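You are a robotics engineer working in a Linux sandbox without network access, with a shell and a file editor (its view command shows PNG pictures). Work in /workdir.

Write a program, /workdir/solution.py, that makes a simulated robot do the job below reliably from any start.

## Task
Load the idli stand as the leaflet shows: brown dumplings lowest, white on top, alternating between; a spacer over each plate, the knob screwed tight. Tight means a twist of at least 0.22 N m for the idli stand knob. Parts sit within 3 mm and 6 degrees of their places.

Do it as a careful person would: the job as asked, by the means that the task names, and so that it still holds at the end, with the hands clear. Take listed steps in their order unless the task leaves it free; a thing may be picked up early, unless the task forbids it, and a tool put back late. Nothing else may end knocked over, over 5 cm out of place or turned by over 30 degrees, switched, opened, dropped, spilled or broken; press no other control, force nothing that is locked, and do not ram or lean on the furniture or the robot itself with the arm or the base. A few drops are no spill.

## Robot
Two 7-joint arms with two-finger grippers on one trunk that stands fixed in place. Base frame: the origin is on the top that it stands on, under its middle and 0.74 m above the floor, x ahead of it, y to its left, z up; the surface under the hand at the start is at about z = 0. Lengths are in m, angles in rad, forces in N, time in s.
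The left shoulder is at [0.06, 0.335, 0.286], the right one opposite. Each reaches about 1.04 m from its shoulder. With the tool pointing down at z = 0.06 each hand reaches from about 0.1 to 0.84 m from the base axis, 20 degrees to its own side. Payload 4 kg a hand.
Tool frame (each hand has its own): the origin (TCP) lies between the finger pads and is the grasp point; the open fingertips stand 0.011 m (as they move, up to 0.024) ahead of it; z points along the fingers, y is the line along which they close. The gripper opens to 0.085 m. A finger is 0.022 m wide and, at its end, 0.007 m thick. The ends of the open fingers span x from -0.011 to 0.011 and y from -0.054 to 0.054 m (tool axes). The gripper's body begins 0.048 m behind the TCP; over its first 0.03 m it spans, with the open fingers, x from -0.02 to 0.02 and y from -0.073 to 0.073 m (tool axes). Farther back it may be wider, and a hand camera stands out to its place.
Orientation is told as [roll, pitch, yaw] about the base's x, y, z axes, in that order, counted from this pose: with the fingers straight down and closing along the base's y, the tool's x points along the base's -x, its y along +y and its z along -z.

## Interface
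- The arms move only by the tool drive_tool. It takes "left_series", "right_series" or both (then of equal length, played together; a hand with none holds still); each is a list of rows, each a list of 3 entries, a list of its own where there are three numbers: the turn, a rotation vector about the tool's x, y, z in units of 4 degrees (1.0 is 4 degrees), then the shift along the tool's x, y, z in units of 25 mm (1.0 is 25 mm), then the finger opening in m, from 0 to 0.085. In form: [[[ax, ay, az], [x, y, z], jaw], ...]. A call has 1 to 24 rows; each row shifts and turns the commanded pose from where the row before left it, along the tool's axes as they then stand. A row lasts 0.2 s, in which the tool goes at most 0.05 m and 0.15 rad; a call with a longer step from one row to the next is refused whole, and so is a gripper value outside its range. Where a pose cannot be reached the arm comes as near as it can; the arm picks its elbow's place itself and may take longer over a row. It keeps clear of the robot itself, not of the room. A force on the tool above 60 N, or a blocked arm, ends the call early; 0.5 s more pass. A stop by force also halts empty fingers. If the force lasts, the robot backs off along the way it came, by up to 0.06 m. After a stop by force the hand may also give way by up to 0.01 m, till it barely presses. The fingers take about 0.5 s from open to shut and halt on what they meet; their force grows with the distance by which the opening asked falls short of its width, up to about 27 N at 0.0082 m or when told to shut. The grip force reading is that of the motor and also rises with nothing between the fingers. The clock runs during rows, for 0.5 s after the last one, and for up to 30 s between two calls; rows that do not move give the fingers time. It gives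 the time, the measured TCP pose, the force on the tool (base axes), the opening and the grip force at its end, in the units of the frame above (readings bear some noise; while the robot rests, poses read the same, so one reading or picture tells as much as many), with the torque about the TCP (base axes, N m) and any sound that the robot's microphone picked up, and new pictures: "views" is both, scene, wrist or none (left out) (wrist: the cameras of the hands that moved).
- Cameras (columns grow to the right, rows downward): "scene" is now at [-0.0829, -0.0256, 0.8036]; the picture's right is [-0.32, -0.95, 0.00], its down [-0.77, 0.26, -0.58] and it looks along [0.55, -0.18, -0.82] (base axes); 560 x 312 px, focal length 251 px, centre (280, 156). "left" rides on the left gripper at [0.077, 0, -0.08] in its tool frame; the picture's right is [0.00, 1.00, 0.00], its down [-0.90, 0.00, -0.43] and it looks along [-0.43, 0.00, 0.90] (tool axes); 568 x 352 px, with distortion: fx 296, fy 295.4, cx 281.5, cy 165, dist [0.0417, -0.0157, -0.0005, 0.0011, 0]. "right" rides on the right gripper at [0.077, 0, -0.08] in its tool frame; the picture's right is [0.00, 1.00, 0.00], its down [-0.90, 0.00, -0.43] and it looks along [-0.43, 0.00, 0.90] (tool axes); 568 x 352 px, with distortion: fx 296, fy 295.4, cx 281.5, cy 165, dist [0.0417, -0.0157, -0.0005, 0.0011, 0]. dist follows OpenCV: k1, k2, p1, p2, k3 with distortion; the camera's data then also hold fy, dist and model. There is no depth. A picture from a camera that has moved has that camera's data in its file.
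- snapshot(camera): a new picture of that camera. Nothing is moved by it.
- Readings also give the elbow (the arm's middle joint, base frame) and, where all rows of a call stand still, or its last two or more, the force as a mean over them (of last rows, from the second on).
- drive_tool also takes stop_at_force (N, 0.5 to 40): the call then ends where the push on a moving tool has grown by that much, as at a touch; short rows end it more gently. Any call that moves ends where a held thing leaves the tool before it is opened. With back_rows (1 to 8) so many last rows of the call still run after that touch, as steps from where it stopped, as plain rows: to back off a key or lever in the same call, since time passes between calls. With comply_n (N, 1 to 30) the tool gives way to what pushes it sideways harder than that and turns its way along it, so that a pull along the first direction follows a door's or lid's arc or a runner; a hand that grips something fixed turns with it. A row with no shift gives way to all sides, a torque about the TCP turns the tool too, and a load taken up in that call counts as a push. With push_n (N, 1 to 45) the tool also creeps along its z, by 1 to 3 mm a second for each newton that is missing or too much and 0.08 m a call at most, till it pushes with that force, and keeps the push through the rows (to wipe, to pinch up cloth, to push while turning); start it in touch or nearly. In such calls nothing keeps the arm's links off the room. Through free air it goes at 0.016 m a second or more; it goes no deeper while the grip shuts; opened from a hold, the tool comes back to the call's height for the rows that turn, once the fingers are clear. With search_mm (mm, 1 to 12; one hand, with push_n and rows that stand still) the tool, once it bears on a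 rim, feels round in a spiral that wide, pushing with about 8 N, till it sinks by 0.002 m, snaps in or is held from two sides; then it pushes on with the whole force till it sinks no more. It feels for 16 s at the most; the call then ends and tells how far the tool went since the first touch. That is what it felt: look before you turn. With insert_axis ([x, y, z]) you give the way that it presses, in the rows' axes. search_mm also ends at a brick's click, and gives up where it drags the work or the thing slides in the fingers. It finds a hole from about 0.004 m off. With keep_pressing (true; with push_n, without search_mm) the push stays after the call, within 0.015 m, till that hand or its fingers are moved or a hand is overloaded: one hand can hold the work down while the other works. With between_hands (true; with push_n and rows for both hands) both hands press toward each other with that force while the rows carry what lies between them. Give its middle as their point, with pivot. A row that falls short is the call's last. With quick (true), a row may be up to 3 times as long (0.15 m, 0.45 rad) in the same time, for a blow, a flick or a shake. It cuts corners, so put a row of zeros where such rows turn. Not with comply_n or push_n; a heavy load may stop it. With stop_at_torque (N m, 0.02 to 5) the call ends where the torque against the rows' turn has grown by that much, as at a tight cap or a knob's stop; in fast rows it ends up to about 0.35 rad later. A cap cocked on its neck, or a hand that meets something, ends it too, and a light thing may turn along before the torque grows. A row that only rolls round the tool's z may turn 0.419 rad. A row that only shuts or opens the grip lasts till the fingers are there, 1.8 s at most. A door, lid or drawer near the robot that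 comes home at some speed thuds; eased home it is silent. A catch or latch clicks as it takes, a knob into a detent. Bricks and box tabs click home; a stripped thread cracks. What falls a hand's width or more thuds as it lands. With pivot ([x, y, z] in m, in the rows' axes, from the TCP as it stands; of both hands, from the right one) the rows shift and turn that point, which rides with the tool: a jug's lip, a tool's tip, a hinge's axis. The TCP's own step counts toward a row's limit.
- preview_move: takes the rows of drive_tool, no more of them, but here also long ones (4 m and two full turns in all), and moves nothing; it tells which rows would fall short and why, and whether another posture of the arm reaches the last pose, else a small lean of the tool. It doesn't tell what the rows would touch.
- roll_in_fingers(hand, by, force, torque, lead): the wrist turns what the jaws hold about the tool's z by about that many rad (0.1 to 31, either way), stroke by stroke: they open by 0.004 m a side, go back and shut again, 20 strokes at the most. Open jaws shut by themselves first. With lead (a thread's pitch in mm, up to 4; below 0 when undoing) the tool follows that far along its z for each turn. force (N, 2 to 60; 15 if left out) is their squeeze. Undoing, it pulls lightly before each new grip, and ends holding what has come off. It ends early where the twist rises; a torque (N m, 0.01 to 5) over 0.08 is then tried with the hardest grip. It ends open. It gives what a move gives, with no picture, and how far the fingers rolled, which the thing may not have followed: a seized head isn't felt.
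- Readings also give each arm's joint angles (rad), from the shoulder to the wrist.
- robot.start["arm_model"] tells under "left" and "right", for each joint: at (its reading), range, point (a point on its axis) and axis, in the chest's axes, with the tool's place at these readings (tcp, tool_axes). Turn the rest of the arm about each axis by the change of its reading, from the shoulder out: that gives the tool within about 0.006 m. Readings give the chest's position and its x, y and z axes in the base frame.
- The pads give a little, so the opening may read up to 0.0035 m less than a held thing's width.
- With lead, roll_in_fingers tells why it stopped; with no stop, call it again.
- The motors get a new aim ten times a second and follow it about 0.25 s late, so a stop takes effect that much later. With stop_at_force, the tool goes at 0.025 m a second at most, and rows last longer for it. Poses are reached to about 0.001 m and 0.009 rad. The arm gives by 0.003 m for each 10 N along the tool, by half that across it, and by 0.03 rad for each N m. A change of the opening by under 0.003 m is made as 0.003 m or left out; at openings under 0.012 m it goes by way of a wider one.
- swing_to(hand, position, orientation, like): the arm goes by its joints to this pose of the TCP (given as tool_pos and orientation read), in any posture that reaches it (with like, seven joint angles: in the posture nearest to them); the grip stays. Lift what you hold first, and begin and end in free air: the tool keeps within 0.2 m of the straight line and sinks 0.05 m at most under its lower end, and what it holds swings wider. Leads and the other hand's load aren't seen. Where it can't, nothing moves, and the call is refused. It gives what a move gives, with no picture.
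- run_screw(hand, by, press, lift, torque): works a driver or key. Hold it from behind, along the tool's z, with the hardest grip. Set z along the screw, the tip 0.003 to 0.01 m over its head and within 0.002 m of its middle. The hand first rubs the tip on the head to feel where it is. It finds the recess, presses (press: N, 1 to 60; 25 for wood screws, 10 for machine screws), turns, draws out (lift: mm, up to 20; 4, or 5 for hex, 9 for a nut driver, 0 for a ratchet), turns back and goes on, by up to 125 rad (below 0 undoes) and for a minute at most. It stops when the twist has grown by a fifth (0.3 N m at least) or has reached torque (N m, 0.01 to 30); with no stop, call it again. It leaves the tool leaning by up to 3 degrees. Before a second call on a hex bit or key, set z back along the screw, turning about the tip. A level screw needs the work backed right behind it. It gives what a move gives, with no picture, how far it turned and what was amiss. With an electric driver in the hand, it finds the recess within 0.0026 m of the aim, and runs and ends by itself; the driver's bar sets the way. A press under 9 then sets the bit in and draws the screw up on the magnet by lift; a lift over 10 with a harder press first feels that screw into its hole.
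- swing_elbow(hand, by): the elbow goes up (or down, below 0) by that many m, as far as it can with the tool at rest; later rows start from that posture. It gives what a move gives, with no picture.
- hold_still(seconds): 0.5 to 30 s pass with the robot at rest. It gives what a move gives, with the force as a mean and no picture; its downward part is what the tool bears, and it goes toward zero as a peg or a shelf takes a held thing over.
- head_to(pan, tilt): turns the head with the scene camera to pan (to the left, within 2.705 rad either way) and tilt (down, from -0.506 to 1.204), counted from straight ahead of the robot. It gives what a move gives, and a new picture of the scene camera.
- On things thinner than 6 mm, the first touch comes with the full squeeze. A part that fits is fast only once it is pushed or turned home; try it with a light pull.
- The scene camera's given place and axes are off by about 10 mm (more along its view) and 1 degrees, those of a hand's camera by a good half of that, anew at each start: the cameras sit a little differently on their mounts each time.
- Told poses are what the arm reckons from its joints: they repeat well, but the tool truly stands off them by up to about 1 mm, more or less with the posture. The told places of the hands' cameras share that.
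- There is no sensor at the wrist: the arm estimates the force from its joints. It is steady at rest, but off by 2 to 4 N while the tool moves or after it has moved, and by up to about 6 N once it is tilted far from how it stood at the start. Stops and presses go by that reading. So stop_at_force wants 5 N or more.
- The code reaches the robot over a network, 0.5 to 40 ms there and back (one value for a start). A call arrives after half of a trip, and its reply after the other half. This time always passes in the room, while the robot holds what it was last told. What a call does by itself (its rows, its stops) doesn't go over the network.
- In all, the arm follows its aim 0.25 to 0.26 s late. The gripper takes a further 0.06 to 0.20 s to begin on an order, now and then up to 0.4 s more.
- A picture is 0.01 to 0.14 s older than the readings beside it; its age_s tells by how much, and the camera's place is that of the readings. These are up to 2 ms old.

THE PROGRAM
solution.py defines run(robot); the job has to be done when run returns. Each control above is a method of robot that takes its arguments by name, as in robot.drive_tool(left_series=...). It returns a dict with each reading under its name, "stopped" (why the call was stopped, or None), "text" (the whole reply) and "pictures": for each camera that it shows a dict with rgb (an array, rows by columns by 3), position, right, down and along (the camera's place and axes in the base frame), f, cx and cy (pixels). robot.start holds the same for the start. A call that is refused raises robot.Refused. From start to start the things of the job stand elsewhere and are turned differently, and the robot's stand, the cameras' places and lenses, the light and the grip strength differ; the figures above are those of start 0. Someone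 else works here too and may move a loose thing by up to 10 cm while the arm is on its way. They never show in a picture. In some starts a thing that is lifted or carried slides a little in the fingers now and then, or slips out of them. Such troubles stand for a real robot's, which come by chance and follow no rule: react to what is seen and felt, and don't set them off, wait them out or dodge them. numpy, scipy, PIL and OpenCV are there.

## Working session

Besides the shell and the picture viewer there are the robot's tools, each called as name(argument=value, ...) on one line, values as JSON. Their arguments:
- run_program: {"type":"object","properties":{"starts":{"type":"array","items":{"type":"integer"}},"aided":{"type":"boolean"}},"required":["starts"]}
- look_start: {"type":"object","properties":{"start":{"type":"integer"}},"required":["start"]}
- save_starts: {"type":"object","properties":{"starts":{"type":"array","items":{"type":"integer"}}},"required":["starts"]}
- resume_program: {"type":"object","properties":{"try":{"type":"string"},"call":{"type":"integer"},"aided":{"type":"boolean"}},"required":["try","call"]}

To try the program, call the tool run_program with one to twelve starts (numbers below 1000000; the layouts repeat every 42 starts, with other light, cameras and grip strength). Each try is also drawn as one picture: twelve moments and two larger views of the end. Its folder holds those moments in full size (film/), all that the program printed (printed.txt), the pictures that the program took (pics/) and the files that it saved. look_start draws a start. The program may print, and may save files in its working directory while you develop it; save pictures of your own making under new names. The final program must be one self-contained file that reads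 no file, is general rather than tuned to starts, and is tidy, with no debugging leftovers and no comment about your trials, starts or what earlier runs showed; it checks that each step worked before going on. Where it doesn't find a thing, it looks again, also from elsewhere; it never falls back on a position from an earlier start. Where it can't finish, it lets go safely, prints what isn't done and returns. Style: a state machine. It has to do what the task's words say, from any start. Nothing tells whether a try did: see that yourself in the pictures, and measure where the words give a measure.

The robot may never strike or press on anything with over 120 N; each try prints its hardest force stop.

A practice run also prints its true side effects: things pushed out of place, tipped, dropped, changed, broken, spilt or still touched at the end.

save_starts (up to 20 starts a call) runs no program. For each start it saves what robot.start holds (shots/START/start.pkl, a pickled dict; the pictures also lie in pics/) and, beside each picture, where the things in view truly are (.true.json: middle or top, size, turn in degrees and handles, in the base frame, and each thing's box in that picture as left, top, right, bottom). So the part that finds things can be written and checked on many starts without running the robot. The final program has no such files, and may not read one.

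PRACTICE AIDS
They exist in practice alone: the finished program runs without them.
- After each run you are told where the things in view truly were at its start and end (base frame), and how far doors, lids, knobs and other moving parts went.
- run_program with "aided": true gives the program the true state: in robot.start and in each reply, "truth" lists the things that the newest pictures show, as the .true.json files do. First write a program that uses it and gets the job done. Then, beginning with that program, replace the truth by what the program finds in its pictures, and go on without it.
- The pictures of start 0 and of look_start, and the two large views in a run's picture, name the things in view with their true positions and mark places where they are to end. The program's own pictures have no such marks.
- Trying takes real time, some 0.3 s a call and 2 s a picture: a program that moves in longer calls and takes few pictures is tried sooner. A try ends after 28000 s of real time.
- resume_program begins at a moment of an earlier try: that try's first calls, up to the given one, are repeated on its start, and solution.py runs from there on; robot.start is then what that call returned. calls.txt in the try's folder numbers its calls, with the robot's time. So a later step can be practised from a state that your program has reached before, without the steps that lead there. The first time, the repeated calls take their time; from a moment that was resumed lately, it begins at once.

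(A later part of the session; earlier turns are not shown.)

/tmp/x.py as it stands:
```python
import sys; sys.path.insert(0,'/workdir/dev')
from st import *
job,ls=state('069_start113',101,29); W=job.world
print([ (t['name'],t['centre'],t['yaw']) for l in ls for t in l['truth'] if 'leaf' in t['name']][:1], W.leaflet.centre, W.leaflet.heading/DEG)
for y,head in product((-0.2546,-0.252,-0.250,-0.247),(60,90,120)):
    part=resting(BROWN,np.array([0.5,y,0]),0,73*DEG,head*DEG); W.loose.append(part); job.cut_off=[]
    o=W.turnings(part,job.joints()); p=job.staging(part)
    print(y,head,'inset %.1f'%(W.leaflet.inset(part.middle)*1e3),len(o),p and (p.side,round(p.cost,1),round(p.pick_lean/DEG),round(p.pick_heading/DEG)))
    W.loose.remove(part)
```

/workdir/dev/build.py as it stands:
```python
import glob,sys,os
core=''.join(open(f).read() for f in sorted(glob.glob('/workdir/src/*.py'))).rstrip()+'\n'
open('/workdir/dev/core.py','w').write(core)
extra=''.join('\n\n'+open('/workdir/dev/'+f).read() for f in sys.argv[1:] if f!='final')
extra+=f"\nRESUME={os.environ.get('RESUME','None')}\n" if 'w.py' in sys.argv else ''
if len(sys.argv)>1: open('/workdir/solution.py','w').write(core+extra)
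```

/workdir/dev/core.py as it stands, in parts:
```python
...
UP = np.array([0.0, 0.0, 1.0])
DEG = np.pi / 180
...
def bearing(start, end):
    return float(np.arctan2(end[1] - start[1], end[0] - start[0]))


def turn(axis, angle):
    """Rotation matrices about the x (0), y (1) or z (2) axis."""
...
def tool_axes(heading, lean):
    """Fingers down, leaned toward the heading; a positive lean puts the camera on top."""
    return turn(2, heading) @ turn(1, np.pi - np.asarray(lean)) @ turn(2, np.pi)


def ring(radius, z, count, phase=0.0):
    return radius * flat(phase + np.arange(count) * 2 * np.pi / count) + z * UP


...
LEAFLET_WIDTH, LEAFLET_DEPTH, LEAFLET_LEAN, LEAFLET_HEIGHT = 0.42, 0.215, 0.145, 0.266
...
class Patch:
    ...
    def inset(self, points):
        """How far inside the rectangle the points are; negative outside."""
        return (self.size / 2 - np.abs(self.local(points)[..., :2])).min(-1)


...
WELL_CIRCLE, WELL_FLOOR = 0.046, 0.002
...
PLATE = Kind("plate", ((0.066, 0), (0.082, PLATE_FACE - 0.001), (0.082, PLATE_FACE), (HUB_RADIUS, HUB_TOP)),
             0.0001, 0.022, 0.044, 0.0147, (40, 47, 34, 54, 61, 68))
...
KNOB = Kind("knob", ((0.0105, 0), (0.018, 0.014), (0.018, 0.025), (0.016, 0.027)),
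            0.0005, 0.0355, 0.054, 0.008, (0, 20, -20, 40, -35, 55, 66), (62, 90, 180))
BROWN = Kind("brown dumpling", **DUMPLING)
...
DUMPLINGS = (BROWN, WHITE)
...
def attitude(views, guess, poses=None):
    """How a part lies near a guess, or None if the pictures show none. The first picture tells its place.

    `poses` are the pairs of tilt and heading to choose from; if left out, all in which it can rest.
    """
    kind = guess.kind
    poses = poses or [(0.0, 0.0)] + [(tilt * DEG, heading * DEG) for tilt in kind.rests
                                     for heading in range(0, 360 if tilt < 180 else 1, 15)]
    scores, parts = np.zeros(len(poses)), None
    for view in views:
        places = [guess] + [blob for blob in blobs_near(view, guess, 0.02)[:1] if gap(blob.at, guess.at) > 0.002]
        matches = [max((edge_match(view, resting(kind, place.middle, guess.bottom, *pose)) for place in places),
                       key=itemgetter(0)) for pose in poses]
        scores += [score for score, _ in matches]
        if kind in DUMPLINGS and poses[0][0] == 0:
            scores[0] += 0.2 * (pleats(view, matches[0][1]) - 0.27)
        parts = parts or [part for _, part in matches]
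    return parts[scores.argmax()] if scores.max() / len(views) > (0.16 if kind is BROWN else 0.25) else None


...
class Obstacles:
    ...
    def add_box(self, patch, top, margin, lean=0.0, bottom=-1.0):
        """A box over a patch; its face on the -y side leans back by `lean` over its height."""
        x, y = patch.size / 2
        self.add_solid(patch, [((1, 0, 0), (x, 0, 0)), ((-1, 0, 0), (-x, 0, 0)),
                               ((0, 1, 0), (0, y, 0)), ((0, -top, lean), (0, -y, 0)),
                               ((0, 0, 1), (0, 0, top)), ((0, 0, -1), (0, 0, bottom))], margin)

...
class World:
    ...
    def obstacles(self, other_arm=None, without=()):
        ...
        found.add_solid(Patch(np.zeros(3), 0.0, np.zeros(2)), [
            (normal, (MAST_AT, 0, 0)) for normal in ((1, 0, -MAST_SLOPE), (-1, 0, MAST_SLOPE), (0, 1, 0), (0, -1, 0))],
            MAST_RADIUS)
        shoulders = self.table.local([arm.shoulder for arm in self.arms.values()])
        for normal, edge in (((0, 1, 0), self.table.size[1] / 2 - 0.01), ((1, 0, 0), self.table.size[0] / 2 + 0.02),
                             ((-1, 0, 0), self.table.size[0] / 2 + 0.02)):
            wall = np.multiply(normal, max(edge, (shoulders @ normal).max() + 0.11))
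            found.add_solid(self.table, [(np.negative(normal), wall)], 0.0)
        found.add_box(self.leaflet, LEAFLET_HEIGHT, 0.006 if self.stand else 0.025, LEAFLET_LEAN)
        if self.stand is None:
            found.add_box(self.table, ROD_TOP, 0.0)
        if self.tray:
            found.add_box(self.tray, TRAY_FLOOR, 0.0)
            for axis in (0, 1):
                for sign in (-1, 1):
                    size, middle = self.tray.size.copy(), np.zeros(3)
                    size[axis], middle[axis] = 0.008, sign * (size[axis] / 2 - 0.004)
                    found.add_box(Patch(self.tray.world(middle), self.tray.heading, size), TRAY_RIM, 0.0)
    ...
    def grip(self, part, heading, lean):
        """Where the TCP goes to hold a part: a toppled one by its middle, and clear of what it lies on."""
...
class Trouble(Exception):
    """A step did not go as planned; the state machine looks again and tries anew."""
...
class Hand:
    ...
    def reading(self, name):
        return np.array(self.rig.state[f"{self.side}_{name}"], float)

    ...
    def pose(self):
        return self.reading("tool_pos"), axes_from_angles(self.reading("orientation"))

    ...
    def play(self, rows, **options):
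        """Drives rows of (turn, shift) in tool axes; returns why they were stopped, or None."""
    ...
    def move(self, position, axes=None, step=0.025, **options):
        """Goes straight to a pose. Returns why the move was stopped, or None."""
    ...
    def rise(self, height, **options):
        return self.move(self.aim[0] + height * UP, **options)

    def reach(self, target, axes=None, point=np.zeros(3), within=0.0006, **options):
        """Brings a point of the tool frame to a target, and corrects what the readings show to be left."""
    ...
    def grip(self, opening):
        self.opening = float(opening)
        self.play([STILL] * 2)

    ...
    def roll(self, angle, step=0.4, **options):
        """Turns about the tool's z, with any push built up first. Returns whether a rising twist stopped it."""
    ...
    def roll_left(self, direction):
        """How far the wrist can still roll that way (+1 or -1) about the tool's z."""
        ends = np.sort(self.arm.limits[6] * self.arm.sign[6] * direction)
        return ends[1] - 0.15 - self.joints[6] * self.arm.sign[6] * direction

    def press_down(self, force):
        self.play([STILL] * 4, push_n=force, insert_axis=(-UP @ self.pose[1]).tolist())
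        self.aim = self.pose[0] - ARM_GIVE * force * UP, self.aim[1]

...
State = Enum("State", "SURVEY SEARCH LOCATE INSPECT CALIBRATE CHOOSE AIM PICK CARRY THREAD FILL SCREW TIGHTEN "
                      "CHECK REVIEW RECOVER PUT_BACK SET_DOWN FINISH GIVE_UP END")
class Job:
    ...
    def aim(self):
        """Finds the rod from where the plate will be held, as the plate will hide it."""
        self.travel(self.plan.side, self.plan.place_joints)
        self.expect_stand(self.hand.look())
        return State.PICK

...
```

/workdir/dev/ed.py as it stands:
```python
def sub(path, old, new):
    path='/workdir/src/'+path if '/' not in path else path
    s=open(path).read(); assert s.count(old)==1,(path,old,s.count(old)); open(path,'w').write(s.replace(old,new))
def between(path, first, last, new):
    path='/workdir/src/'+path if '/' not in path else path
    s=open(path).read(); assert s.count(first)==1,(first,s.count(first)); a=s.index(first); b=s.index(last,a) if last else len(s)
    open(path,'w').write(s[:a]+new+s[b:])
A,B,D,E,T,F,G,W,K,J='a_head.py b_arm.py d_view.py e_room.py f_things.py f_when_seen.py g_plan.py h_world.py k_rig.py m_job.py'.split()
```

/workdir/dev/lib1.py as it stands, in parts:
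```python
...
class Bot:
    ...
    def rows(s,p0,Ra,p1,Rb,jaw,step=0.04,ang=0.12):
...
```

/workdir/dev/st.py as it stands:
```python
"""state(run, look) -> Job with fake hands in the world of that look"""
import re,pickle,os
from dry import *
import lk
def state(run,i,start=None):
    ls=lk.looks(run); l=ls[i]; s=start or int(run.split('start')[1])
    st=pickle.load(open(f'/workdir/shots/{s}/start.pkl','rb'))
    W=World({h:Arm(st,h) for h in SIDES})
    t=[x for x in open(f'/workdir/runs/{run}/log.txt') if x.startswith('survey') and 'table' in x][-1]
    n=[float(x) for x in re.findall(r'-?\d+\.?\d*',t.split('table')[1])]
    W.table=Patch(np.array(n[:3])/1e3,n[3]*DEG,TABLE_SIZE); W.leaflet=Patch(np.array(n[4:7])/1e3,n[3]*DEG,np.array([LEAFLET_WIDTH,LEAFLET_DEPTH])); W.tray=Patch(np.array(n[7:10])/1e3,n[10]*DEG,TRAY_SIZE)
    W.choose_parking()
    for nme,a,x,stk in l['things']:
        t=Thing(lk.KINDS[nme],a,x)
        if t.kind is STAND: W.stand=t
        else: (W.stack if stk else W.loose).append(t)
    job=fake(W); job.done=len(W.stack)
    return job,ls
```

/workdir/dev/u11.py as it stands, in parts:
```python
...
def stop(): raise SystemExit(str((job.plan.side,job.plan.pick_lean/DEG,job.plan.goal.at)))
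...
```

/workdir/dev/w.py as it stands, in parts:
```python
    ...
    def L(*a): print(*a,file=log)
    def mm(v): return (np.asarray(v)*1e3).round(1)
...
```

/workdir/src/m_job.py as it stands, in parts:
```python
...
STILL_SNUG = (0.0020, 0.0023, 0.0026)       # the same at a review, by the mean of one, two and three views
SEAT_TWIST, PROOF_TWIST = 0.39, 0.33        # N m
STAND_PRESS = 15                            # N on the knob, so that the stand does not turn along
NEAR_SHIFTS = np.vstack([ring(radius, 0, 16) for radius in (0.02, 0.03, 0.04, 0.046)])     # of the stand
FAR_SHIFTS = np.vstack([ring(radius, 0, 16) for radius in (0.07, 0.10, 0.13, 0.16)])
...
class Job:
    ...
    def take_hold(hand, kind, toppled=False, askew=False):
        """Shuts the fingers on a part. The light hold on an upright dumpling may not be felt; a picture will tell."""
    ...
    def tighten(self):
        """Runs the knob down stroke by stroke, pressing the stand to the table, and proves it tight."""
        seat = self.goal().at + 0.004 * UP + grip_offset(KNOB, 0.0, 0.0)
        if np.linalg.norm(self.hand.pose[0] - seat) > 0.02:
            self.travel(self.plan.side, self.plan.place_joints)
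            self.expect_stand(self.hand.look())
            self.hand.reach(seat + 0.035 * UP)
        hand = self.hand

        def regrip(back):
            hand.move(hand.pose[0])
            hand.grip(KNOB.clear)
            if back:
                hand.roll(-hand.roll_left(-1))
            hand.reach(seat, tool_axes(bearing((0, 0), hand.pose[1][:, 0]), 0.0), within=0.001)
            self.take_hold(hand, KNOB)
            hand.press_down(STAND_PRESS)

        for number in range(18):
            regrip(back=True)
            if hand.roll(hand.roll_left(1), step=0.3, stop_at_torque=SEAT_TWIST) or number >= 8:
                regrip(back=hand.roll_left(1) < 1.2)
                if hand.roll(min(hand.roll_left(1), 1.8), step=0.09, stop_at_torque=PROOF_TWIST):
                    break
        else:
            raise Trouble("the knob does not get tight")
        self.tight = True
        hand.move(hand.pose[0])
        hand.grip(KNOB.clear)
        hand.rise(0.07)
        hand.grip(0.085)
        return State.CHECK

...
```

```bash
cd /workdir/dev; cat > e1_tmp.py <<'EOF'
from ed import *
sub(F,"""    return parts[scores.argmax()] if scores.max() / len(views) > (0.16 if kind is BROWN else 0.25) else None
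""","""    least = 0.25 if kind is not BROWN else 0.21 if len(views) > 1 else 0.16
    return parts[scores.argmax()] if scores.max() / len(views) > least else None
""")
sub(W,"""        found.add_box(self.leaflet, LEAFLET_HEIGHT, 0.006 if self.stand else 0.025, LEAFLET_LEAN)
""","""        nestling = any(self.leaflet.inset(part.middle) > -0.025 for part in without)    # the fingers have to go close
        found.add_box(self.leaflet, LEAFLET_HEIGHT, -0.003 if nestling else 0.006 if self.stand else 0.025,
                      LEAFLET_LEAN)
""")
EOF
grep -n "^F\b\|^F=\|F *=" ed.py; ./py e1_tmp.py; rm e1_tmp.py; ./py build.py; ./py /tmp/x.py
cat > pre5.py <<'EOF'
def probe(job,L,G,mm,every=True):
    h=job.hand; h.opening=0.0; rig=job.rig; _call=rig.call; last=[None]
    def state():
        rig.robot.snapshot(camera=h.side); T=G['truth']; out={}
        P=[p for p in T if p.kind is PLATE]
        for d in T:
            if d.kind in DUMPLINGS and d.at[2]>0.015:
                p=[p for p in P if abs(p.at[2]+0.002-d.at[2])<0.005]
                if p:
                    o=(d.at-p[0].at)@p[0].axes; k=int(np.arctan2(o[1],o[0])%(2*np.pi)//(np.pi/2)); w=ring(WELL_CIRCLE,0,4,np.pi/4)[k]
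                    o=(o-w)@turn(2,np.pi/4+k*np.pi/2); out[(round((d.at[2]-0.024)/0.044),k)]=o[:2]*1e3
        return (np.mean([p.at[:2] for p in P],0)*1e3).round(1).tolist(),[p.raw['yaw'] for p in sorted(P,key=lambda p:p.at[2])],out
    def rep(tag):
        s=state(); o=s[2]
        if s[:2]!=last[0] or not every:
            L('  >',tag,s[0],s[1],'tang %.1f rad %.1f max %.1f'%(np.mean([v[1] for v in o.values()]),np.mean([v[0] for v in o.values()]),max(np.hypot(*v) for v in o.values())),' '.join(f"{k[0]}{k[1]}:{o[k][0]:.1f},{o[k][1]:.1f}" for k in sorted(o)))
        last[0]=s[:2]
    def call(name,**kw):
        r=_call(name,**kw); rows=kw.get(h.side+'_series')
        if every and G['state']=='tighten': rep(f"{G['calls']} n{len(rows)} spin{np.sum([x[0][2] for x in rows])*4:.0f} jaw{rows[-1][2]} {[k for k in kw if 'series' not in k]} yaw{bearing((0,0),h.pose[1][:,0])/DEG:.0f} {mm(h.pose[0])}")
        return r
    rig.call=call; rep('start')
    def check(): last[0]=None; rep('end'); return State.END
    job.check=check
EOF
RESUME="('069_start111',93,'TIGHTEN','left','probe(job,L,G,mm)')" ./py build.py w.py pre5.py
```

```text
[] [ 0.5 -0.4  0. ] 180.0
-0.2546 60 inset -7.4 62 ('right', np.float64(5.0), -18, 95)
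-0.2546 90 inset -7.4 62 ('right', np.float64(2.9), 18, 270)
-0.2546 120 inset -7.4 62 ('right', np.float64(5.1), 18, 265)
-0.252 60 inset -10.0 73 ('right', np.float64(4.5), 18, 255)
-0.252 90 inset -10.0 73 ('right', np.float64(2.5), 18, 270)
-0.252 120 inset -10.0 73 ('right', np.float64(4.5), 18, 285)
-0.25 60 inset -12.0 73 ('right', np.float64(4.0), 18, 255)
-0.25 90 inset -12.0 73 ('right', np.float64(2.5), 18, 270)
-0.25 120 inset -12.0 73 ('right', np.float64(4.2), 18, 285)
-0.247 60 inset -15.0 76 ('right', np.float64(3.5), 18, 255)
-0.247 90 inset -15.0 76 ('right', np.float64(2.6), 18, 270)
-0.247 120 inset -15.0 72 ('right', np.float64(4.1), -6, 105)
```

resume_program(try="069_start111", call=547, aided=true)

```text
start 111: the program ran to its end; ended at 1041 s after 166 calls; force stops 0; side effects: none; picture: runs/070_start111/film.png
truly, at the start (base frame, m): idli stand foot middle [0.413, -0.044, 0.081], turned 1.0 degrees; idli plate middle [0.196, -0.101, 0.013], turned -4.0 degrees; brass spacer middle [0.427, -0.22, 0.009], turned 113.0 degrees; ragi dumpling middle [0.581, -0.057, 0.021], turned 2.0 degrees; ragi dumpling middle [0.646, 0.014, 0.021], turned 39.0 degrees; ragi dumpling middle [0.712, 0.084, 0.021], turned 76.0 degrees; ragi dumpling middle [0.784, -0.05, 0.021], turned 113.0 degrees; idli plate middle [0.215, 0.116, 0.013], turned 9.0 degrees; brass spacer middle [0.503, 0.129, 0.009], turned 79.0 degrees; ragi dumpling middle [0.576, 0.079, 0.021], turned 150.0 degrees; rice dumpling middle [0.649, -0.054, 0.021], turned -173.0 degrees; ragi dumpling middle [0.714, 0.016, 0.021], turned -136.0 degrees; rice dumpling middle [0.78, 0.086, 0.021], turned -99.0 degrees; idli plate middle [0.001, 0.159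, 0.013], turned 90.0 degrees; brass spacer middle [0.501, 0.07, 0.009], turned -10.0 degrees; rice dumpling middle [0.578, 0.011, 0.021], turned -62.0 degrees
truly, at the end (base frame, m): idli stand foot middle [0.415, -0.044, 0.081], turned 5.0 degrees; idli plate middle [0.415, -0.044, 0.035], turned 50.0 degrees; ragi dumpling middle [0.37, -0.049, 0.04], turned 13.0 degrees; ragi dumpling middle [0.446, -0.009, 0.084], turned -9.0 degrees; ragi dumpling middle [0.386, -0.079, 0.084], turned -153.0 degrees; idli plate middle [0.415, -0.044, 0.079], turned 5.0 degrees; brass spacer middle [0.415, -0.044, 0.145], turned 64.0 degrees; rice dumpling middle [0.451, -0.073, 0.084], turned 89.0 degrees; ragi dumpling middle [0.42, -0.092, 0.04], turned -71.0 degrees; rice dumpling middle [0.462, -0.04, 0.128], turned 153.0 degrees; idli plate middle [0.415, -0.044, 0.123], turned -130.0 degrees; rice dumpling middle [0.412, 0.002, 0.128], turned -92.0 degrees; rice dumpling middle [0.37, -0.048, 0.128], turned -93.0 degrees; rice dumpling middle [0.419, -0.089, 0.128], turned -50.0 degrees; idli stand knob middle [0.415, -0.044, 0.169], turned 162.0 degrees; dumpling tray middle [0.68, 0.015, 0.005], turned 2.0 degrees
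tilted []
done 18 troubles 0 real 209
```

```bash
cd /workdir/dev; grep "  >\|stroke" ../runs/070_start111/log.txt | cut -c1-250
```

```text
  > start [412.0, -44.0] [46.0, 1.0, -134.0] tang 0.3 rad 0.3 max 2.3 00:-0.0,-0.8 01:-1.0,1.2 02:2.0,1.2 03:1.0,-0.8 10:0.7,-0.8 11:-0.8,-0.8 12:-0.7,2.0 13:-0.0,1.3 21:1.0,0.2
  > 16 n17 spin291 jaw0.0 ['stop_at_torque'] yaw-170 [411.9 -44.5 189.4] [412.3, -44.0] [46.0, 1.0, -134.0] tang 0.3 rad 0.4 max 2.3 00:-0.0,-0.8 01:-1.0,1.2 02:2.0,1.2 03:2.0,-0.8 10:-0.0,-0.1 11:-0.0,-0.1 12:-0.0,1.3 13:-0.7,0.6 21:1.0,0.2
   stroke 3.68 of 5.07 step 0.30 False z 189.8 -> 189.4 F -15.5 -> -12.5 Tz -0.03 0.0353 39.0
  > 30 n4 spin0 jaw0.0 ['push_n', 'insert_axis'] yaw84 [411.7 -44.1 188.6] [412.7, -44.0] [46.0, 1.0, -134.0] tang 0.2 rad 0.2 max 2.3 00:-0.0,-0.8 01:-1.0,1.2 02:2.0,1.2 03:2.0,-0.8 10:-0.0,-0.1 11:-0.8,-0.8 12:-0.0,1.3 13:-0.7,0.6 21:0.0,0.2
  > 32 n16 spin258 jaw0.0 ['stop_at_torque'] yaw-175 [411.2 -44.7 188.4] [413.0, -44.3] [46.0, 1.0, -134.0] tang 0.3 rad 0.2 max 1.6 00:1.0,0.2 01:0.0,0.2 02:1.0,1.2 03:1.0,0.2 10:-0.0,-0.1 11:-0.8,-0.8 12:-0.0,1.3 13:-0.7,0.6 21:0.0,0.2
   stroke 3.33 of 4.51 step 0.30 False z 188.6 -> 188.4 F -15.3 -> -13.4 Tz 0.00 0.0356 39.0
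  > 34 n1 spin0 jaw0.0 [] yaw-175 [411.2 -44.7 188.4] [413.0, -44.0] [46.0, 1.0, -134.0] tang 0.3 rad 0.2 max 2.3 00:0.0,0.2 01:0.0,1.2 02:2.0,1.2 03:1.0,-0.8 10:-0.0,-0.1 11:-0.8,-0.8 12:-0.0,1.3 13:-0.7,0.6 21:0.0,0.2
  > 48 n16 spin265 jaw0.0 ['stop_at_torque'] yaw-173 [410.9 -44.7 189.2] [413.0, -44.3] [46.0, 1.0, -134.0] tang 0.3 rad 0.4 max 1.6 00:1.0,-0.8 01:0.0,0.2 02:1.0,1.2 03:1.0,0.2 10:-0.0,-0.1 11:-0.8,-0.8 12:-0.0,1.3 13:-0.0,1.3 21:1.0,0.2
   stroke 3.38 of 4.62 step 0.30 False z 189.7 -> 189.2 F -15.5 -> -14.7 Tz -0.14 0.0356 39.0
  > 50 n1 spin0 jaw0.0 [] yaw-173 [411.4 -44.8 189.4] [413.0, -44.0] [46.0, 1.0, -134.0] tang 0.1 rad 0.5 max 2.3 00:-0.0,-0.8 01:0.0,1.2 02:2.0,1.2 03:1.0,-0.8 10:0.7,-0.8 11:-0.8,-0.8 12:-0.0,1.3 13:0.7,0.6 21:1.0,0.2
   stroke 3.38 of 4.60 step 0.30 False z 188.9 -> 188.6 F -16.2 -> -13.3 Tz 0.07 0.0356 38.5
  > 82 n16 spin262 jaw0.0 ['stop_at_torque'] yaw-174 [412.5 -44.8 188.4] [413.3, -44.3] [46.0, 1.0, -134.0] tang -0.1 rad 0.4 max 2.2 00:1.0,-0.8 01:-1.0,0.2 02:1.0,1.2 03:2.0,-0.8 10:-0.0,-0.1 11:-0.8,-0.8 12:0.7,0.6 13:-0.0,-0.1 21:1.0,0.2
   stroke 3.33 of 4.58 step 0.30 False z 188.8 -> 188.4 F -15.0 -> -15.2 Tz 0.09 0.0356 39.2
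  > 96 n16 spin260 jaw0.0 ['stop_at_torque'] yaw-172 [411.3 -45.  189.1] [413.7, -44.7] [46.0, 1.0, -134.0] tang 0.0 rad 0.2 max 2.2 00:1.0,-0.8 01:-1.0,0.2 02:1.0,1.2 03:2.0,-0.8 10:-0.0,-0.1 11:-0.8,-0.8 12:-0.0,1.3 13:-0.0,-0.1 21:0.0,0.2
   stroke 3.38 of 4.53 step 0.30 False z 189.8 -> 189.1 F -15.4 -> -12.2 Tz 0.12 0.0356 39.4
  > 98 n1 spin0 jaw0.0 [] yaw-172 [411.3 -45.  189.1] [413.7, -44.3] [46.0, 1.0, -134.0] tang -0.1 rad 0.2 max 2.2 00:1.0,-0.8 01:-1.0,0.2 02:1.0,1.2 03:2.0,-0.8 10:-0.0,-0.1 11:-0.8,-0.8 12:-0.0,1.3 13:-0.0,-0.1 21:-0.0,-0.8
  > 110 n4 spin0 jaw0.0 ['push_n', 'insert_axis'] yaw95 [412.6 -44.5 189.1] [413.7, -44.7] [46.0, 1.0, -134.0] tang 0.0 rad 0.2 max 2.2 00:1.0,-0.8 01:-1.0,0.2 02:1.0,1.2 03:2.0,-0.8 10:-0.0,-0.1 11:-0.8,-0.8 12:-0.0,1.3 13:-0.0,-0.1 21:0.0,0.2
  > 112 n16 spin269 jaw0.0 ['stop_at_torque'] yaw-174 [412.4 -44.9 188.6] [414.0, -44.7] [46.0, 1.0, -134.0] tang -0.0 rad 0.2 max 1.3 00:1.0,0.2 01:0.0,0.2 02:1.0,0.2 03:1.0,-0.8 10:-0.8,-0.8 11:-0.8,-0.8 12:-0.0,1.3 13:-0.0,-0.1 21:0.0,0.2
   stroke 3.40 of 4.70 step 0.30 False z 189.1 -> 188.6 F -15.2 -> -13.6 Tz 0.03 0.0356 37.7
  > 126 n4 spin0 jaw0.0 ['push_n', 'insert_axis'] yaw84 [413.  -44.  189.5] [414.0, -45.0] [46.0, 1.0, -134.0] tang -0.2 rad 0.2 max 1.5 00:1.0,-0.8 01:0.0,0.2 02:1.0,0.2 03:1.0,-0.8 10:-0.0,-0.1 11:-0.1,-1.5 12:-0.7,0.6 13:-0.7,0.6 21:0.0,0.2
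  > 128 n15 spin256 jaw0.0 ['stop_at_torque'] yaw-172 [413.2 -44.5 189.2] [415.0, -44.0] [43.0, -2.0, -137.0] tang -0.1 rad 0.4 max 2.1 00:0.0,-0.4 01:0.0,0.6 02:2.0,0.7 03:1.1,-1.4 10:0.0,-0.5 11:-0.7,-1.2 12:-0.0,0.9 13:-0.0,0.9 21:1.0,-0.4
   stroke 3.06 of 4.47 step 0.30 False z 189.5 -> 189.2 F -15.0 -> -13.8 Tz 0.45 0.0356 39.1
  > 130 n1 spin0 jaw0.0 [] yaw-172 [413.3 -44.3 189.2] [415.0, -44.0] [42.0, -3.0, -137.0] tang 0.6 rad 0.4 max 2.5 00:0.0,0.4 01:-0.0,1.4 02:2.0,1.5 03:1.1,-0.5 10:0.0,0.3 11:-0.7,-0.5 12:-0.1,1.7 13:-0.1,1.7 21:1.0,-0.4
  > 144 n15 spin254 jaw0.0 ['stop_at_torque'] yaw80 [413.  -44.7 189.4] [414.0, -44.0] [51.0, 6.0, -129.0] tang -0.1 rad 0.4 max 2.0 00:1.2,-0.9 01:0.3,0.2 02:1.4,1.1 03:1.2,-0.9 10:0.9,-0.7 11:-0.7,-1.9 12:-0.4,0.9 13:-0.4,0.9 21:0.3,0.2
   stroke 0.01 of 4.44 step 0.30 True z 189.5 -> 189.4 F -14.6 -> -3.3 Tz -0.06 0.0356 39.0
  > 156 n20 spin103 jaw0.0 ['stop_at_torque'] yaw77 [414.2 -43.9 188.9] [415.0, -44.0] [50.0, 5.0, -130.0] tang -0.3 rad 0.7 max 2.4 00:1.1,-1.1 01:-0.7,1.1 02:2.3,0.8 03:2.1,-1.2 10:0.7,-1.2 11:-0.0,-1.9 12:-0.5,0.3 13:0.2,0.9 21:1.2,-0.1
   stroke 0.05 of 1.80 step 0.09 True z 189.3 -> 188.9 F -16.3 -> -2.1 Tz -0.16 0.0356 38.8
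  > end [415.0, -44.0] [50.0, 5.0, -130.0] tang -0.2 rad 0.6 max 2.4 00:1.1,-1.1 01:-0.7,1.1 02:2.3,0.8 03:2.1,-1.2 10:0.7,-1.2 11:-0.7,-1.1 12:-0.5,0.3 13:0.2,0.9 21:1.2,-0.1
```

```bash
cd /workdir/dev; cat > e1_tmp.py <<'EOF'
from ed import *
sub(J,"""SEAT_TWIST, PROOF_TWIST = 0.39, 0.33        # N m
STAND_PRESS = 15                            # N on the knob, so that the stand does not turn along
""","""TIGHT_TWIST, PROOF_TURN = 0.33, 1.2         # N m at which the knob counts as tight; rad in which it has to show again
STAND_PRESS = (15, 22)                      # N on the knob, as the grip allows, so that the stand does not turn along
""")
between(J,"""        def regrip(back):
""","""            raise Trouble("the knob does not get tight")
""","""        proving = False
        for _ in range(24):
            hand.move(hand.pose[0])
            hand.grip(KNOB.clear)
            if not proving or hand.roll_left(1) < PROOF_TURN:
                hand.roll(-hand.roll_left(-1))
            hand.reach(seat, tool_axes(bearing((0, 0), hand.pose[1][:, 0]), 0.0), within=0.001)
            self.take_hold(hand, KNOB)
            hand.press_down(float(np.clip(0.6 * hand.reading("grasp_force"), *STAND_PRESS)))
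            stopped = hand.roll(PROOF_TURN if proving else hand.roll_left(1), step=0.1, stop_at_torque=TIGHT_TWIST)
            if stopped and proving:
                break
            proving = stopped
        else:
            raise Trouble("the knob does not get tight")
""")
sub(J,'''        """Runs the knob down stroke by stroke, pressing the stand to the table, and proves it tight."""
''','''        """Runs the knob down stroke by stroke, slowly so as not to jolt the dumplings, till two strokes meet its stop."""
''')
EOF
cat ed.py | head -30; ./py e1_tmp.py; rm e1_tmp.py; grep -n -A36 "def tighten" ../src/m_job.py; grep -n -B12 -A12 "did not catch" ../runs/069_start130/log.txt | cut -c1-200
```

```text
def sub(path, old, new):
    path='/workdir/src/'+path if '/' not in path else path
    s=open(path).read(); assert s.count(old)==1,(path,old,s.count(old)); open(path,'w').write(s.replace(old,new))
def between(path, first, last, new):
    path='/workdir/src/'+path if '/' not in path else path
    s=open(path).read(); assert s.count(first)==1,(first,s.count(first)); a=s.index(first); b=s.index(last,a) if last else len(s)
    open(path,'w').write(s[:a]+new+s[b:])
A,B,D,E,T,F,G,W,K,J='a_head.py b_arm.py d_view.py e_room.py f_things.py f_when_seen.py g_plan.py h_world.py k_rig.py m_job.py'.split()
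708:    def tighten(self):
709-        """Runs the knob down stroke by stroke, slowly so as not to jolt the dumplings, till two strokes meet its stop."""
710-        seat = self.goal().at + 0.004 * UP + grip_offset(KNOB, 0.0, 0.0)
711-        if np.linalg.norm(self.hand.pose[0] - seat) > 0.02:
712-            self.travel(self.plan.side, self.plan.place_joints)
713-            self.expect_stand(self.hand.look())
714-            self.hand.reach(seat + 0.035 * UP)
715-        hand = self.hand
716-
717-        proving = False
718-        for _ in range(24):
719-            hand.move(hand.pose[0])
720-            hand.grip(KNOB.clear)
721-            if not proving or hand.roll_left(1) < PROOF_TURN:
722-                hand.roll(-hand.roll_left(-1))
723-            hand.reach(seat, tool_axes(bearing((0, 0), hand.pose[1][:, 0]), 0.0), within=0.001)
724-            self.take_hold(hand, KNOB)
725-            hand.press_down(float(np.clip(0.6 * hand.reading("grasp_force"), *STAND_PRESS)))
726-            stopped = hand.roll(PROOF_TURN if proving else hand.roll_left(1), step=0.1, stop_at_torque=TIGHT_TWIST)
727-            if stopped and proving:
728-                break
729-            proving = stopped
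730-        else:
731-            raise Trouble("the knob does not get tight")
732-            raise Trouble("the knob does not get tight")
733-        self.tight = True
734-        hand.move(hand.pose[0])
735-        hand.grip(KNOB.clear)
736-        hand.rise(0.07)
737-        hand.grip(0.085)
738-        return State.CHECK
739-
740-    def sight_goal(self, view):
741-        """The present step's part at its place in a picture, or None."""
742-        world, kind = self.world, self.step.kind
743-        if kind is PLATE:
744-            return world.follow_stand(view, self.goal())
167-choose [460] looks 97-96 t812 r651 #18 white dumpling left lean 10/10 cost 3.4 from [ 194.9 -199.1    4. ] to [534.1 219.6 112. ] -> REVIEW
168-   rev 97 white 0.8 sup 1.00 shown 1.00 True 
169-   rev 97 white 1.1 sup 0.94 shown 1.00 True 
170-   rev 97 white 1.2 sup 1.00 shown 1.00 True 
171-   rev 97 white 0.7 sup 1.00 shown 1.00 True TRUE 1.1 tilt 0
172-review [460] looks 97-97 t814 r653 
173-choose [462] looks 98-97 t814 r654 #18 knob left lean 0/0 cost 0.8 from [610.   16.5   0. ] to [509.2 180.5 154. ] -> PICK
174-   part err n/a
175-   hold 0.0357 41.0
176-   load 99 True before n/a after n/a w 0.0357 40.6
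177-carry [469] looks 99-99 t828 r663 top err [-1. -0. -0.] yaw0.4 tilt0/0
178-     * 477 drive_tool stopped in row 4 (left hand): the force on the tool changed by as much as w  [510.  180.2 193.4] F [2.4, -1.8, 0.2] Tz -0.01 w 0.0357 41.3
179:screw [472] looks 100-100 TROUBLE the knob did not catch the thread []
180-   load 101 True before n/a after n/a w 0.0357 40.9
181-recover [484] looks 101-101 t849 r684 
182-put_back [486] looks 102-101 t852 r686 
183-choose [493] looks 103-102 t859 r690 #18 knob left lean 0/0 cost 0.8 from [609.   16.6   0. ] to [609.   -8.4   0. ] -> INSPECT
184-inspect [493] looks 103-105 t873 r701 knob [608.   -9.1  19.5] n/a
185-choose [500] looks 106-105 t873 r702 #18 knob left lean 0/0 cost 0.9 from [608.   -9.1   0. ] to [509.5 181.  154. ] -> PICK
186-   part err n/a
187-   hold 0.0351 40.3
188-   load 107 True before n/a after n/a w 0.0351 40.6
189-carry [511] looks 107-107 t895 r716 top err [-0.7  0.2 -0. ] yaw0.3 tilt0/0
190-     * 520 drive_tool stopped in row 4 (left hand): the force on the tool changed by as much as w  [508.1 181.4 193. ] F [0.8, -2.1, 2.7] Tz -0.07 w 0.0351 41.0
191-screw [514] looks 108-108 t915 r735 2nd top err [ 1.8 -0.8 -0. ] yaw0.4 tilt0/0
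```

```bash
cd /workdir/dev; cat > e1_tmp.py <<'EOF'
from ed import *
sub(J,"""            raise Trouble("the knob does not get tight")
            raise Trouble("the knob does not get tight")
""","""            raise Trouble("the knob does not get tight")
""")
sub(J,"""        hand = self.hand

        proving = False
""","""        hand, proving = self.hand, False
""")
sub(J,'''"""Runs the knob down stroke by stroke, slowly so as not to jolt the dumplings, till two strokes meet its stop."""''','''"""Runs the knob down, slowly so as not to jolt the dumplings, till two strokes in a row meet its stop."""''')
EOF
./py e1_tmp.py; rm e1_tmp.py; RESUME="('069_start111',93,'TIGHTEN','left','probe(job,L,G,mm,False)')" ./py build.py w.py pre5.py
```

```text
(no output)
```

resume_program(try="069_start111", call=547, aided=true)

```text
start 111: the program ran to its end; ended at 1094 s after 95 calls; force stops 0; side effects: none; picture: runs/071_start111/film.png
truly, at the start (base frame, m): idli stand foot middle [0.413, -0.044, 0.081], turned 1.0 degrees; idli plate middle [0.196, -0.101, 0.013], turned -4.0 degrees; brass spacer middle [0.427, -0.22, 0.009], turned 113.0 degrees; ragi dumpling middle [0.581, -0.057, 0.021], turned 2.0 degrees; ragi dumpling middle [0.646, 0.014, 0.021], turned 39.0 degrees; ragi dumpling middle [0.712, 0.084, 0.021], turned 76.0 degrees; ragi dumpling middle [0.784, -0.05, 0.021], turned 113.0 degrees; idli plate middle [0.215, 0.116, 0.013], turned 9.0 degrees; brass spacer middle [0.503, 0.129, 0.009], turned 79.0 degrees; ragi dumpling middle [0.576, 0.079, 0.021], turned 150.0 degrees; rice dumpling middle [0.649, -0.054, 0.021], turned -173.0 degrees; ragi dumpling middle [0.714, 0.016, 0.021], turned -136.0 degrees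; rice dumpling middle [0.78, 0.086, 0.021], turned -99.0 degrees; idli plate middle [0.001, 0.159, 0.013], turned 90.0 degrees; brass spacer middle [0.501, 0.07, 0.009], turned -10.0 degrees; rice dumpling middle [0.578, 0.011, 0.021], turned -62.0 degrees
truly, at the end (base frame, m): idli stand foot middle [0.414, -0.044, 0.081], turned 3.0 degrees; idli plate middle [0.414, -0.045, 0.035], turned 48.0 degrees; ragi dumpling middle [0.369, -0.048, 0.04], turned 11.0 degrees; ragi dumpling middle [0.446, -0.01, 0.084], turned -11.0 degrees; ragi dumpling middle [0.384, -0.079, 0.084], turned -155.0 degrees; idli plate middle [0.414, -0.044, 0.079], turned 3.0 degrees; brass spacer middle [0.414, -0.044, 0.145], turned 61.0 degrees; rice dumpling middle [0.449, -0.074, 0.084], turned 87.0 degrees; ragi dumpling middle [0.418, -0.092, 0.04], turned -73.0 degrees; rice dumpling middle [0.461, -0.042, 0.128], turned 151.0 degrees; idli plate middle [0.414, -0.044, 0.123], turned -132.0 degrees; rice dumpling middle [0.412, 0.002, 0.128], turned -94.0 degrees; rice dumpling middle [0.369, -0.047, 0.128], turned -95.0 degrees; rice dumpling middle [0.417, -0.089, 0.128], turned -52.0 degrees; idli stand knob middle [0.414, -0.044, 0.169], turned 172.0 degrees; dumpling tray middle [0.68, 0.015, 0.005], turned 2.0 degrees
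tilted []
done 18 troubles 0 real 190
```

```bash
cd /workdir/dev; grep "  >\|stroke" ../runs/071_start111/log.txt | cut -c1-250; RESUME="('069_start113',101,'CHOOSE','right','W.fallen=True')" ./py build.py w.py; grep -n "^choose \[6[345]" ../runs/069_start113/log.txt | cut -c1-100
```

```text
  > start [412.0, -44.0] [46.0, 1.0, -134.0] tang 0.6 rad -0.2 max 2.3 01:-1.0,1.2 02:2.0,1.2 11:-0.8,-0.8 12:-0.7,2.0 13:-0.0,1.3 20:-1.0,1.2 21:1.0,0.2 22:-0.0,-0.8 23:-1.0,0.2
   stroke 4.46 of 5.07 step 0.10 False z 189.7 -> 188.7 F -22.6 -> -18.5 Tz 0.25 0.0353 38.9
   stroke 4.57 of 5.18 step 0.10 False z 189.3 -> 188.4 F -22.4 -> -17.3 Tz 0.10 0.0356 39.1
   stroke 2.15 of 5.19 step 0.10 True z 188.7 -> 188.2 F -22.0 -> -1.9 Tz 0.24 0.0356 39.1
   stroke 1.04 of 1.20 step 0.10 False z 189.4 -> 189.2 F -22.7 -> -21.1 Tz 0.15 0.0356 38.5
   stroke 4.79 of 5.39 step 0.10 False z 189.0 -> 188.1 F -21.8 -> -17.9 Tz 0.24 0.0356 38.5
   stroke 4.60 of 5.21 step 0.10 False z 189.2 -> 188.0 F -22.1 -> -17.9 Tz 0.25 0.0356 39.0
   stroke 4.61 of 5.20 step 0.10 False z 189.2 -> 188.4 F -21.7 -> -17.7 Tz 0.26 0.0356 38.3
   stroke 4.65 of 5.22 step 0.10 False z 188.8 -> 187.9 F -21.4 -> -20.0 Tz -0.08 0.0353 38.8
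   stroke 1.81 of 5.22 step 0.10 True z 189.7 -> 188.9 F -22.9 -> -3.3 Tz -0.07 0.0356 38.4
   stroke 0.16 of 1.20 step 0.10 True z 189.2 -> 189.1 F -22.0 -> -2.4 Tz -0.13 0.036 37.8
  > end [414.0, -44.3] [48.0, 3.0, -132.0] tang 0.4 rad 0.0 max 1.9 01:-0.9,0.6 02:1.1,1.5 10:0.7,-1.0 12:0.1,1.1 13:0.1,1.1 20:-0.9,0.6 21:1.0,-0.5 22:0.0,-0.4 23:-0.9,0.6
154:choose [639] looks 97-96 TROUBLE no way found to place brown dumpling of tier 2 [('brown dumplin
156:choose [642] looks 97-96 t1065 r782 
158:choose [644] looks 98-97 t1070 r786 
160:choose [654] looks 101-100 TROUBLE no way found to place brown dumpling of tier 2 [('brown dumpl
162:choose [657] looks 101-100 t1101 r803 
```

```bash
cd /workdir/dev; cat > pre6.py <<'EOF'
def probe(job,L,G,mm):
    h=job.hand; h.opening=0.0; h.move(h.pose[0]); h.grip(0.054); seat=h.pose[0].copy(); h.rise(0.05)
    tz=lambda:h.reading('wrist_torque')[2]
    for rep in range(2):
      for step in (0.1,0.3):
        for thr in (0.15,0.2,0.25,0.3,0.35):
            h.roll(-h.roll_left(-1)); h.move(h.aim[0]); out=[]
            for k in range(8):
                if h.roll_left(1)<0.8: break
                a=min(h.roll_left(1),24*step); t=tz(); y=bearing((0,0),h.pose[1][:,0])
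                s=h.play([(a/np.ceil(a/step)*UP,np.zeros(3))]*int(np.ceil(a/step)),stop_at_torque=thr); h.aim=(h.aim[0],h.pose[1])
                out.append('%.2f>%.2f %s%.2f'%(t,tz(),'!' if s else '',(y-bearing((0,0),h.pose[1][:,0])+0.3)%(2*np.pi)-0.3))
            L('  > step',step,'thr',thr,' | '.join(out))
    job.tighten=lambda: State.END
EOF
RESUME="('069_start111',93,'TIGHTEN','left','probe(job,L,G,mm)')" ./py build.py w.py pre6.py
```

```text
(no output)
```

resume_program(try="069_start111", call=547, aided=true)

```text
start 111: the program ran to its end; ended at 1235 s after 112 calls; force stops 0; side effects: none; picture: runs/072_start111/film.png
truly, at the start (base frame, m): idli stand foot middle [0.413, -0.044, 0.081], turned 1.0 degrees; idli plate middle [0.196, -0.101, 0.013], turned -4.0 degrees; brass spacer middle [0.427, -0.22, 0.009], turned 113.0 degrees; ragi dumpling middle [0.581, -0.057, 0.021], turned 2.0 degrees; ragi dumpling middle [0.646, 0.014, 0.021], turned 39.0 degrees; ragi dumpling middle [0.712, 0.084, 0.021], turned 76.0 degrees; ragi dumpling middle [0.784, -0.05, 0.021], turned 113.0 degrees; idli plate middle [0.215, 0.116, 0.013], turned 9.0 degrees; brass spacer middle [0.503, 0.129, 0.009], turned 79.0 degrees; ragi dumpling middle [0.576, 0.079, 0.021], turned 150.0 degrees; rice dumpling middle [0.649, -0.054, 0.021], turned -173.0 degrees; ragi dumpling middle [0.714, 0.016, 0.021], turned -136.0 degrees; rice dumpling middle [0.78, 0.086, 0.021], turned -99.0 degrees; idli plate middle [0.001, 0.159, 0.013], turned 90.0 degrees; brass spacer middle [0.501, 0.07, 0.009], turned -10.0 degrees; rice dumpling middle [0.578, 0.011, 0.021], turned -62.0 degrees
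truly, at the end (base frame, m): idli stand foot middle [0.412, -0.044, 0.081], turned 1.0 degrees; idli plate middle [0.412, -0.044, 0.035], turned 46.0 degrees; ragi dumpling middle [0.367, -0.046, 0.041], turned 9.0 degrees; ragi dumpling middle [0.382, -0.078, 0.085], turned -157.0 degrees; idli plate middle [0.412, -0.044, 0.079], turned 1.0 degrees; brass spacer middle [0.412, -0.044, 0.145], turned 60.0 degrees; rice dumpling middle [0.446, -0.075, 0.085], turned 85.0 degrees; ragi dumpling middle [0.414, -0.092, 0.041], turned -75.0 degrees; rice dumpling middle [0.459, -0.043, 0.129], turned 150.0 degrees; idli plate middle [0.412, -0.044, 0.123], turned -134.0 degrees; rice dumpling middle [0.38, -0.012, 0.085], turned -82.0 degrees; rice dumpling middle [0.412, 0.002, 0.129], turned -96.0 degrees; rice dumpling middle [0.367, -0.045, 0.129], turned -97.0 degrees; rice dumpling middle [0.414, -0.089, 0.129], turned -53.0 degrees; idli stand knob middle [0.412, -0.044, 0.176], turned 130.0 degrees; dumpling tray middle [0.68, 0.015, 0.005], turned 2.0 degrees
tilted []
done 18 troubles 0 real 135
```

```bash
cd /workdir/dev; grep "  >" ../runs/072_start111/log.txt | cut -c1-250
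```

```text
  > step 0.1 thr 0.15 0.16>-0.06 2.40 | -0.06>0.27 !0.27 | 0.27>0.00 2.39
  > step 0.1 thr 0.2 0.04>0.24 !1.66 | 0.24>0.18 2.40 | 0.18>0.18 1.62
  > step 0.1 thr 0.25 0.01>0.05 2.40 | 0.05>0.15 2.40 | 0.15>-0.05 0.91
  > step 0.1 thr 0.3 0.07>0.13 2.40 | 0.13>-0.01 2.40 | -0.01>0.01 0.90
  > step 0.1 thr 0.35 0.12>-0.03 2.40 | -0.03>0.05 2.40 | 0.05>0.01 0.90
  > step 0.3 thr 0.15 0.28>0.29 5.19 | 0.29>0.00 1.20
  > step 0.3 thr 0.2 0.00>0.11 !3.34 | 0.11>0.00 1.98
  > step 0.3 thr 0.25 0.14>0.08 4.45 | 0.08>0.17 1.24
  > step 0.3 thr 0.3 0.13>0.06 4.44 | 0.06>-0.05 1.22
  > step 0.3 thr 0.35 -0.10>0.17 4.51 | 0.17>0.25 0.95
  > step 0.1 thr 0.15 0.09>0.04 2.40 | 0.04>0.13 !0.74 | 0.13>0.00 1.71
  > step 0.1 thr 0.2 0.22>0.13 2.40 | 0.13>-0.09 2.39 | -0.09>0.09 !0.09 | 0.09>-0.10 0.85
  > step 0.1 thr 0.25 -0.08>0.20 !0.17 | 0.20>0.18 2.40 | 0.18>0.09 2.40
  > step 0.1 thr 0.3 0.07>0.14 2.40 | 0.14>0.08 2.40 | 0.08>0.05 0.97
  > step 0.1 thr 0.35 -0.01>0.06 2.40 | 0.06>0.12 2.40 | 0.12>0.12 0.90
  > step 0.3 thr 0.15 0.14>0.00 5.19 | 0.00>-0.07 1.25
  > step 0.3 thr 0.2 0.06>0.10 4.43 | 0.10>0.08 1.23
  > step 0.3 thr 0.25 0.07>0.08 4.41 | 0.08>-0.07 1.24
  > step 0.3 thr 0.3 -0.12>-0.09 !4.19 | -0.09>0.12 1.35
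  > step 0.3 thr 0.35 0.14>0.00 4.46 | 0.00>0.17 1.24
```

```bash
cd /workdir/dev; cat > e1_tmp.py <<'EOF'
from ed import *
sub(J,"""TIGHT_TWIST, PROOF_TURN = 0.33, 1.2         # N m at which the knob counts as tight; rad in which it has to show again
""","""TIGHT_TWIST, PROOF_TURN = 0.35, 0.6         # N m that stop a stroke on the knob; rad in which that has to happen again
""")
between(J,"""        hand, proving = self.hand, False
""","""        else:
            raise Trouble("the knob does not get tight")
""","""        hand, stops = self.hand, 0
        for _ in range(30):
            hand.move(hand.pose[0])
            hand.grip(KNOB.clear)
            if not stops or hand.roll_left(1) < PROOF_TURN:
                hand.roll(-hand.roll_left(-1))
            hand.reach(seat, tool_axes(bearing((0, 0), hand.pose[1][:, 0]), 0.0), within=0.001)
            self.take_hold(hand, KNOB)
            hand.press_down(float(np.clip(0.6 * hand.reading("grasp_force"), *STAND_PRESS)))
            stroke = PROOF_TURN if stops else hand.roll_left(1)
            stops = stops + 1 if hand.roll(stroke, step=0.1, stop_at_torque=TIGHT_TWIST) else 0
            if stops == 3:
                break
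""")
sub(J,"till two strokes in a row meet its stop","till three strokes in a row meet its stop")
EOF
./py e1_tmp.py; rm e1_tmp.py; RESUME="('069_start113',101,'CHOOSE','right','W.fallen=True')" ./py build.py w.py; awk 'length>120' ../src/*.py
```

```text
(no output)
```

resume_program(try="069_start113", call=654, aided=true)

```text
start 113: the program ran to its end; ended at 1761 s after 351 calls; force stops 0; side effects: none; picture: runs/073_start113/film.png
truly, at the start (base frame, m): idli stand foot middle [0.539, -0.101, 0.081], turned 173.0 degrees; idli plate middle [0.739, 0.045, 0.013], turned -159.0 degrees; brass spacer middle [0.557, -0.206, 0.009], turned 15.0 degrees; ragi dumpling middle [0.369, -0.005, 0.021], turned -174.0 degrees; ragi dumpling middle [0.309, -0.08, 0.021], turned -137.0 degrees; ragi dumpling middle [0.249, -0.155, 0.021], turned -100.0 degrees; ragi dumpling middle [0.166, -0.028, 0.021], turned -63.0 degrees; idli plate middle [0.74, -0.174, 0.013], turned -166.0 degrees; brass spacer middle [0.599, 0.166, 0.009], turned 62.0 degrees; ragi dumpling middle [0.384, -0.14, 0.021], turned -26.0 degrees; rice dumpling middle [0.301, -0.012, 0.021], turned 11.0 degrees; ragi dumpling middle [0.242, -0.088, 0.021], turned 48.0 degrees; rice dumpling middle [0.182, -0.163, 0.021], turned 85.0 degrees; idli plate middle [0.967, 0.027, 0.013], turned -96.0 degrees; brass spacer middle [0.304, 0.126, 0.009], turned -176.0 degrees; rice dumpling middle [0.377, -0.072, 0.021], turned 122.0 degrees
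truly, at the end (base frame, m): idli stand foot middle [0.591, -0.127, 0.081], turned 177.0 degrees; idli plate middle [0.591, -0.127, 0.079], turned 151.0 degrees; brass spacer middle [0.592, -0.127, 0.057], turned 58.0 degrees; ragi dumpling middle [0.552, -0.105, 0.04], turned -117.0 degrees; idli plate middle [0.592, -0.127, 0.035], turned -164.0 degrees; brass spacer middle [0.592, -0.127, 0.101], turned 20.0 degrees; ragi dumpling middle [0.614, -0.086, 0.04], turned 13.0 degrees; rice dumpling middle [0.551, -0.106, 0.128], turned -24.0 degrees; idli plate middle [0.591, -0.127, 0.123], turned -164.0 degrees; rice dumpling middle [0.546, -0.139, 0.084], turned 111.0 degrees; rice dumpling middle [0.635, -0.113, 0.084], turned -105.0 degrees; rice dumpling middle [0.568, -0.168, 0.128], turned 83.0 degrees; rice dumpling middle [0.612, -0.087, 0.128], turned 90.0 degrees; idli stand knob middle [0.591, -0.127, 0.169], turned -17.0 degrees; leaflet middle [0.501, -0.362, 0.133], turned -180.0 degrees
FILL: the white dumpling slipped
The idli stand is loaded and its knob is tight.
tilted []
done 19 troubles 1 real 472
```

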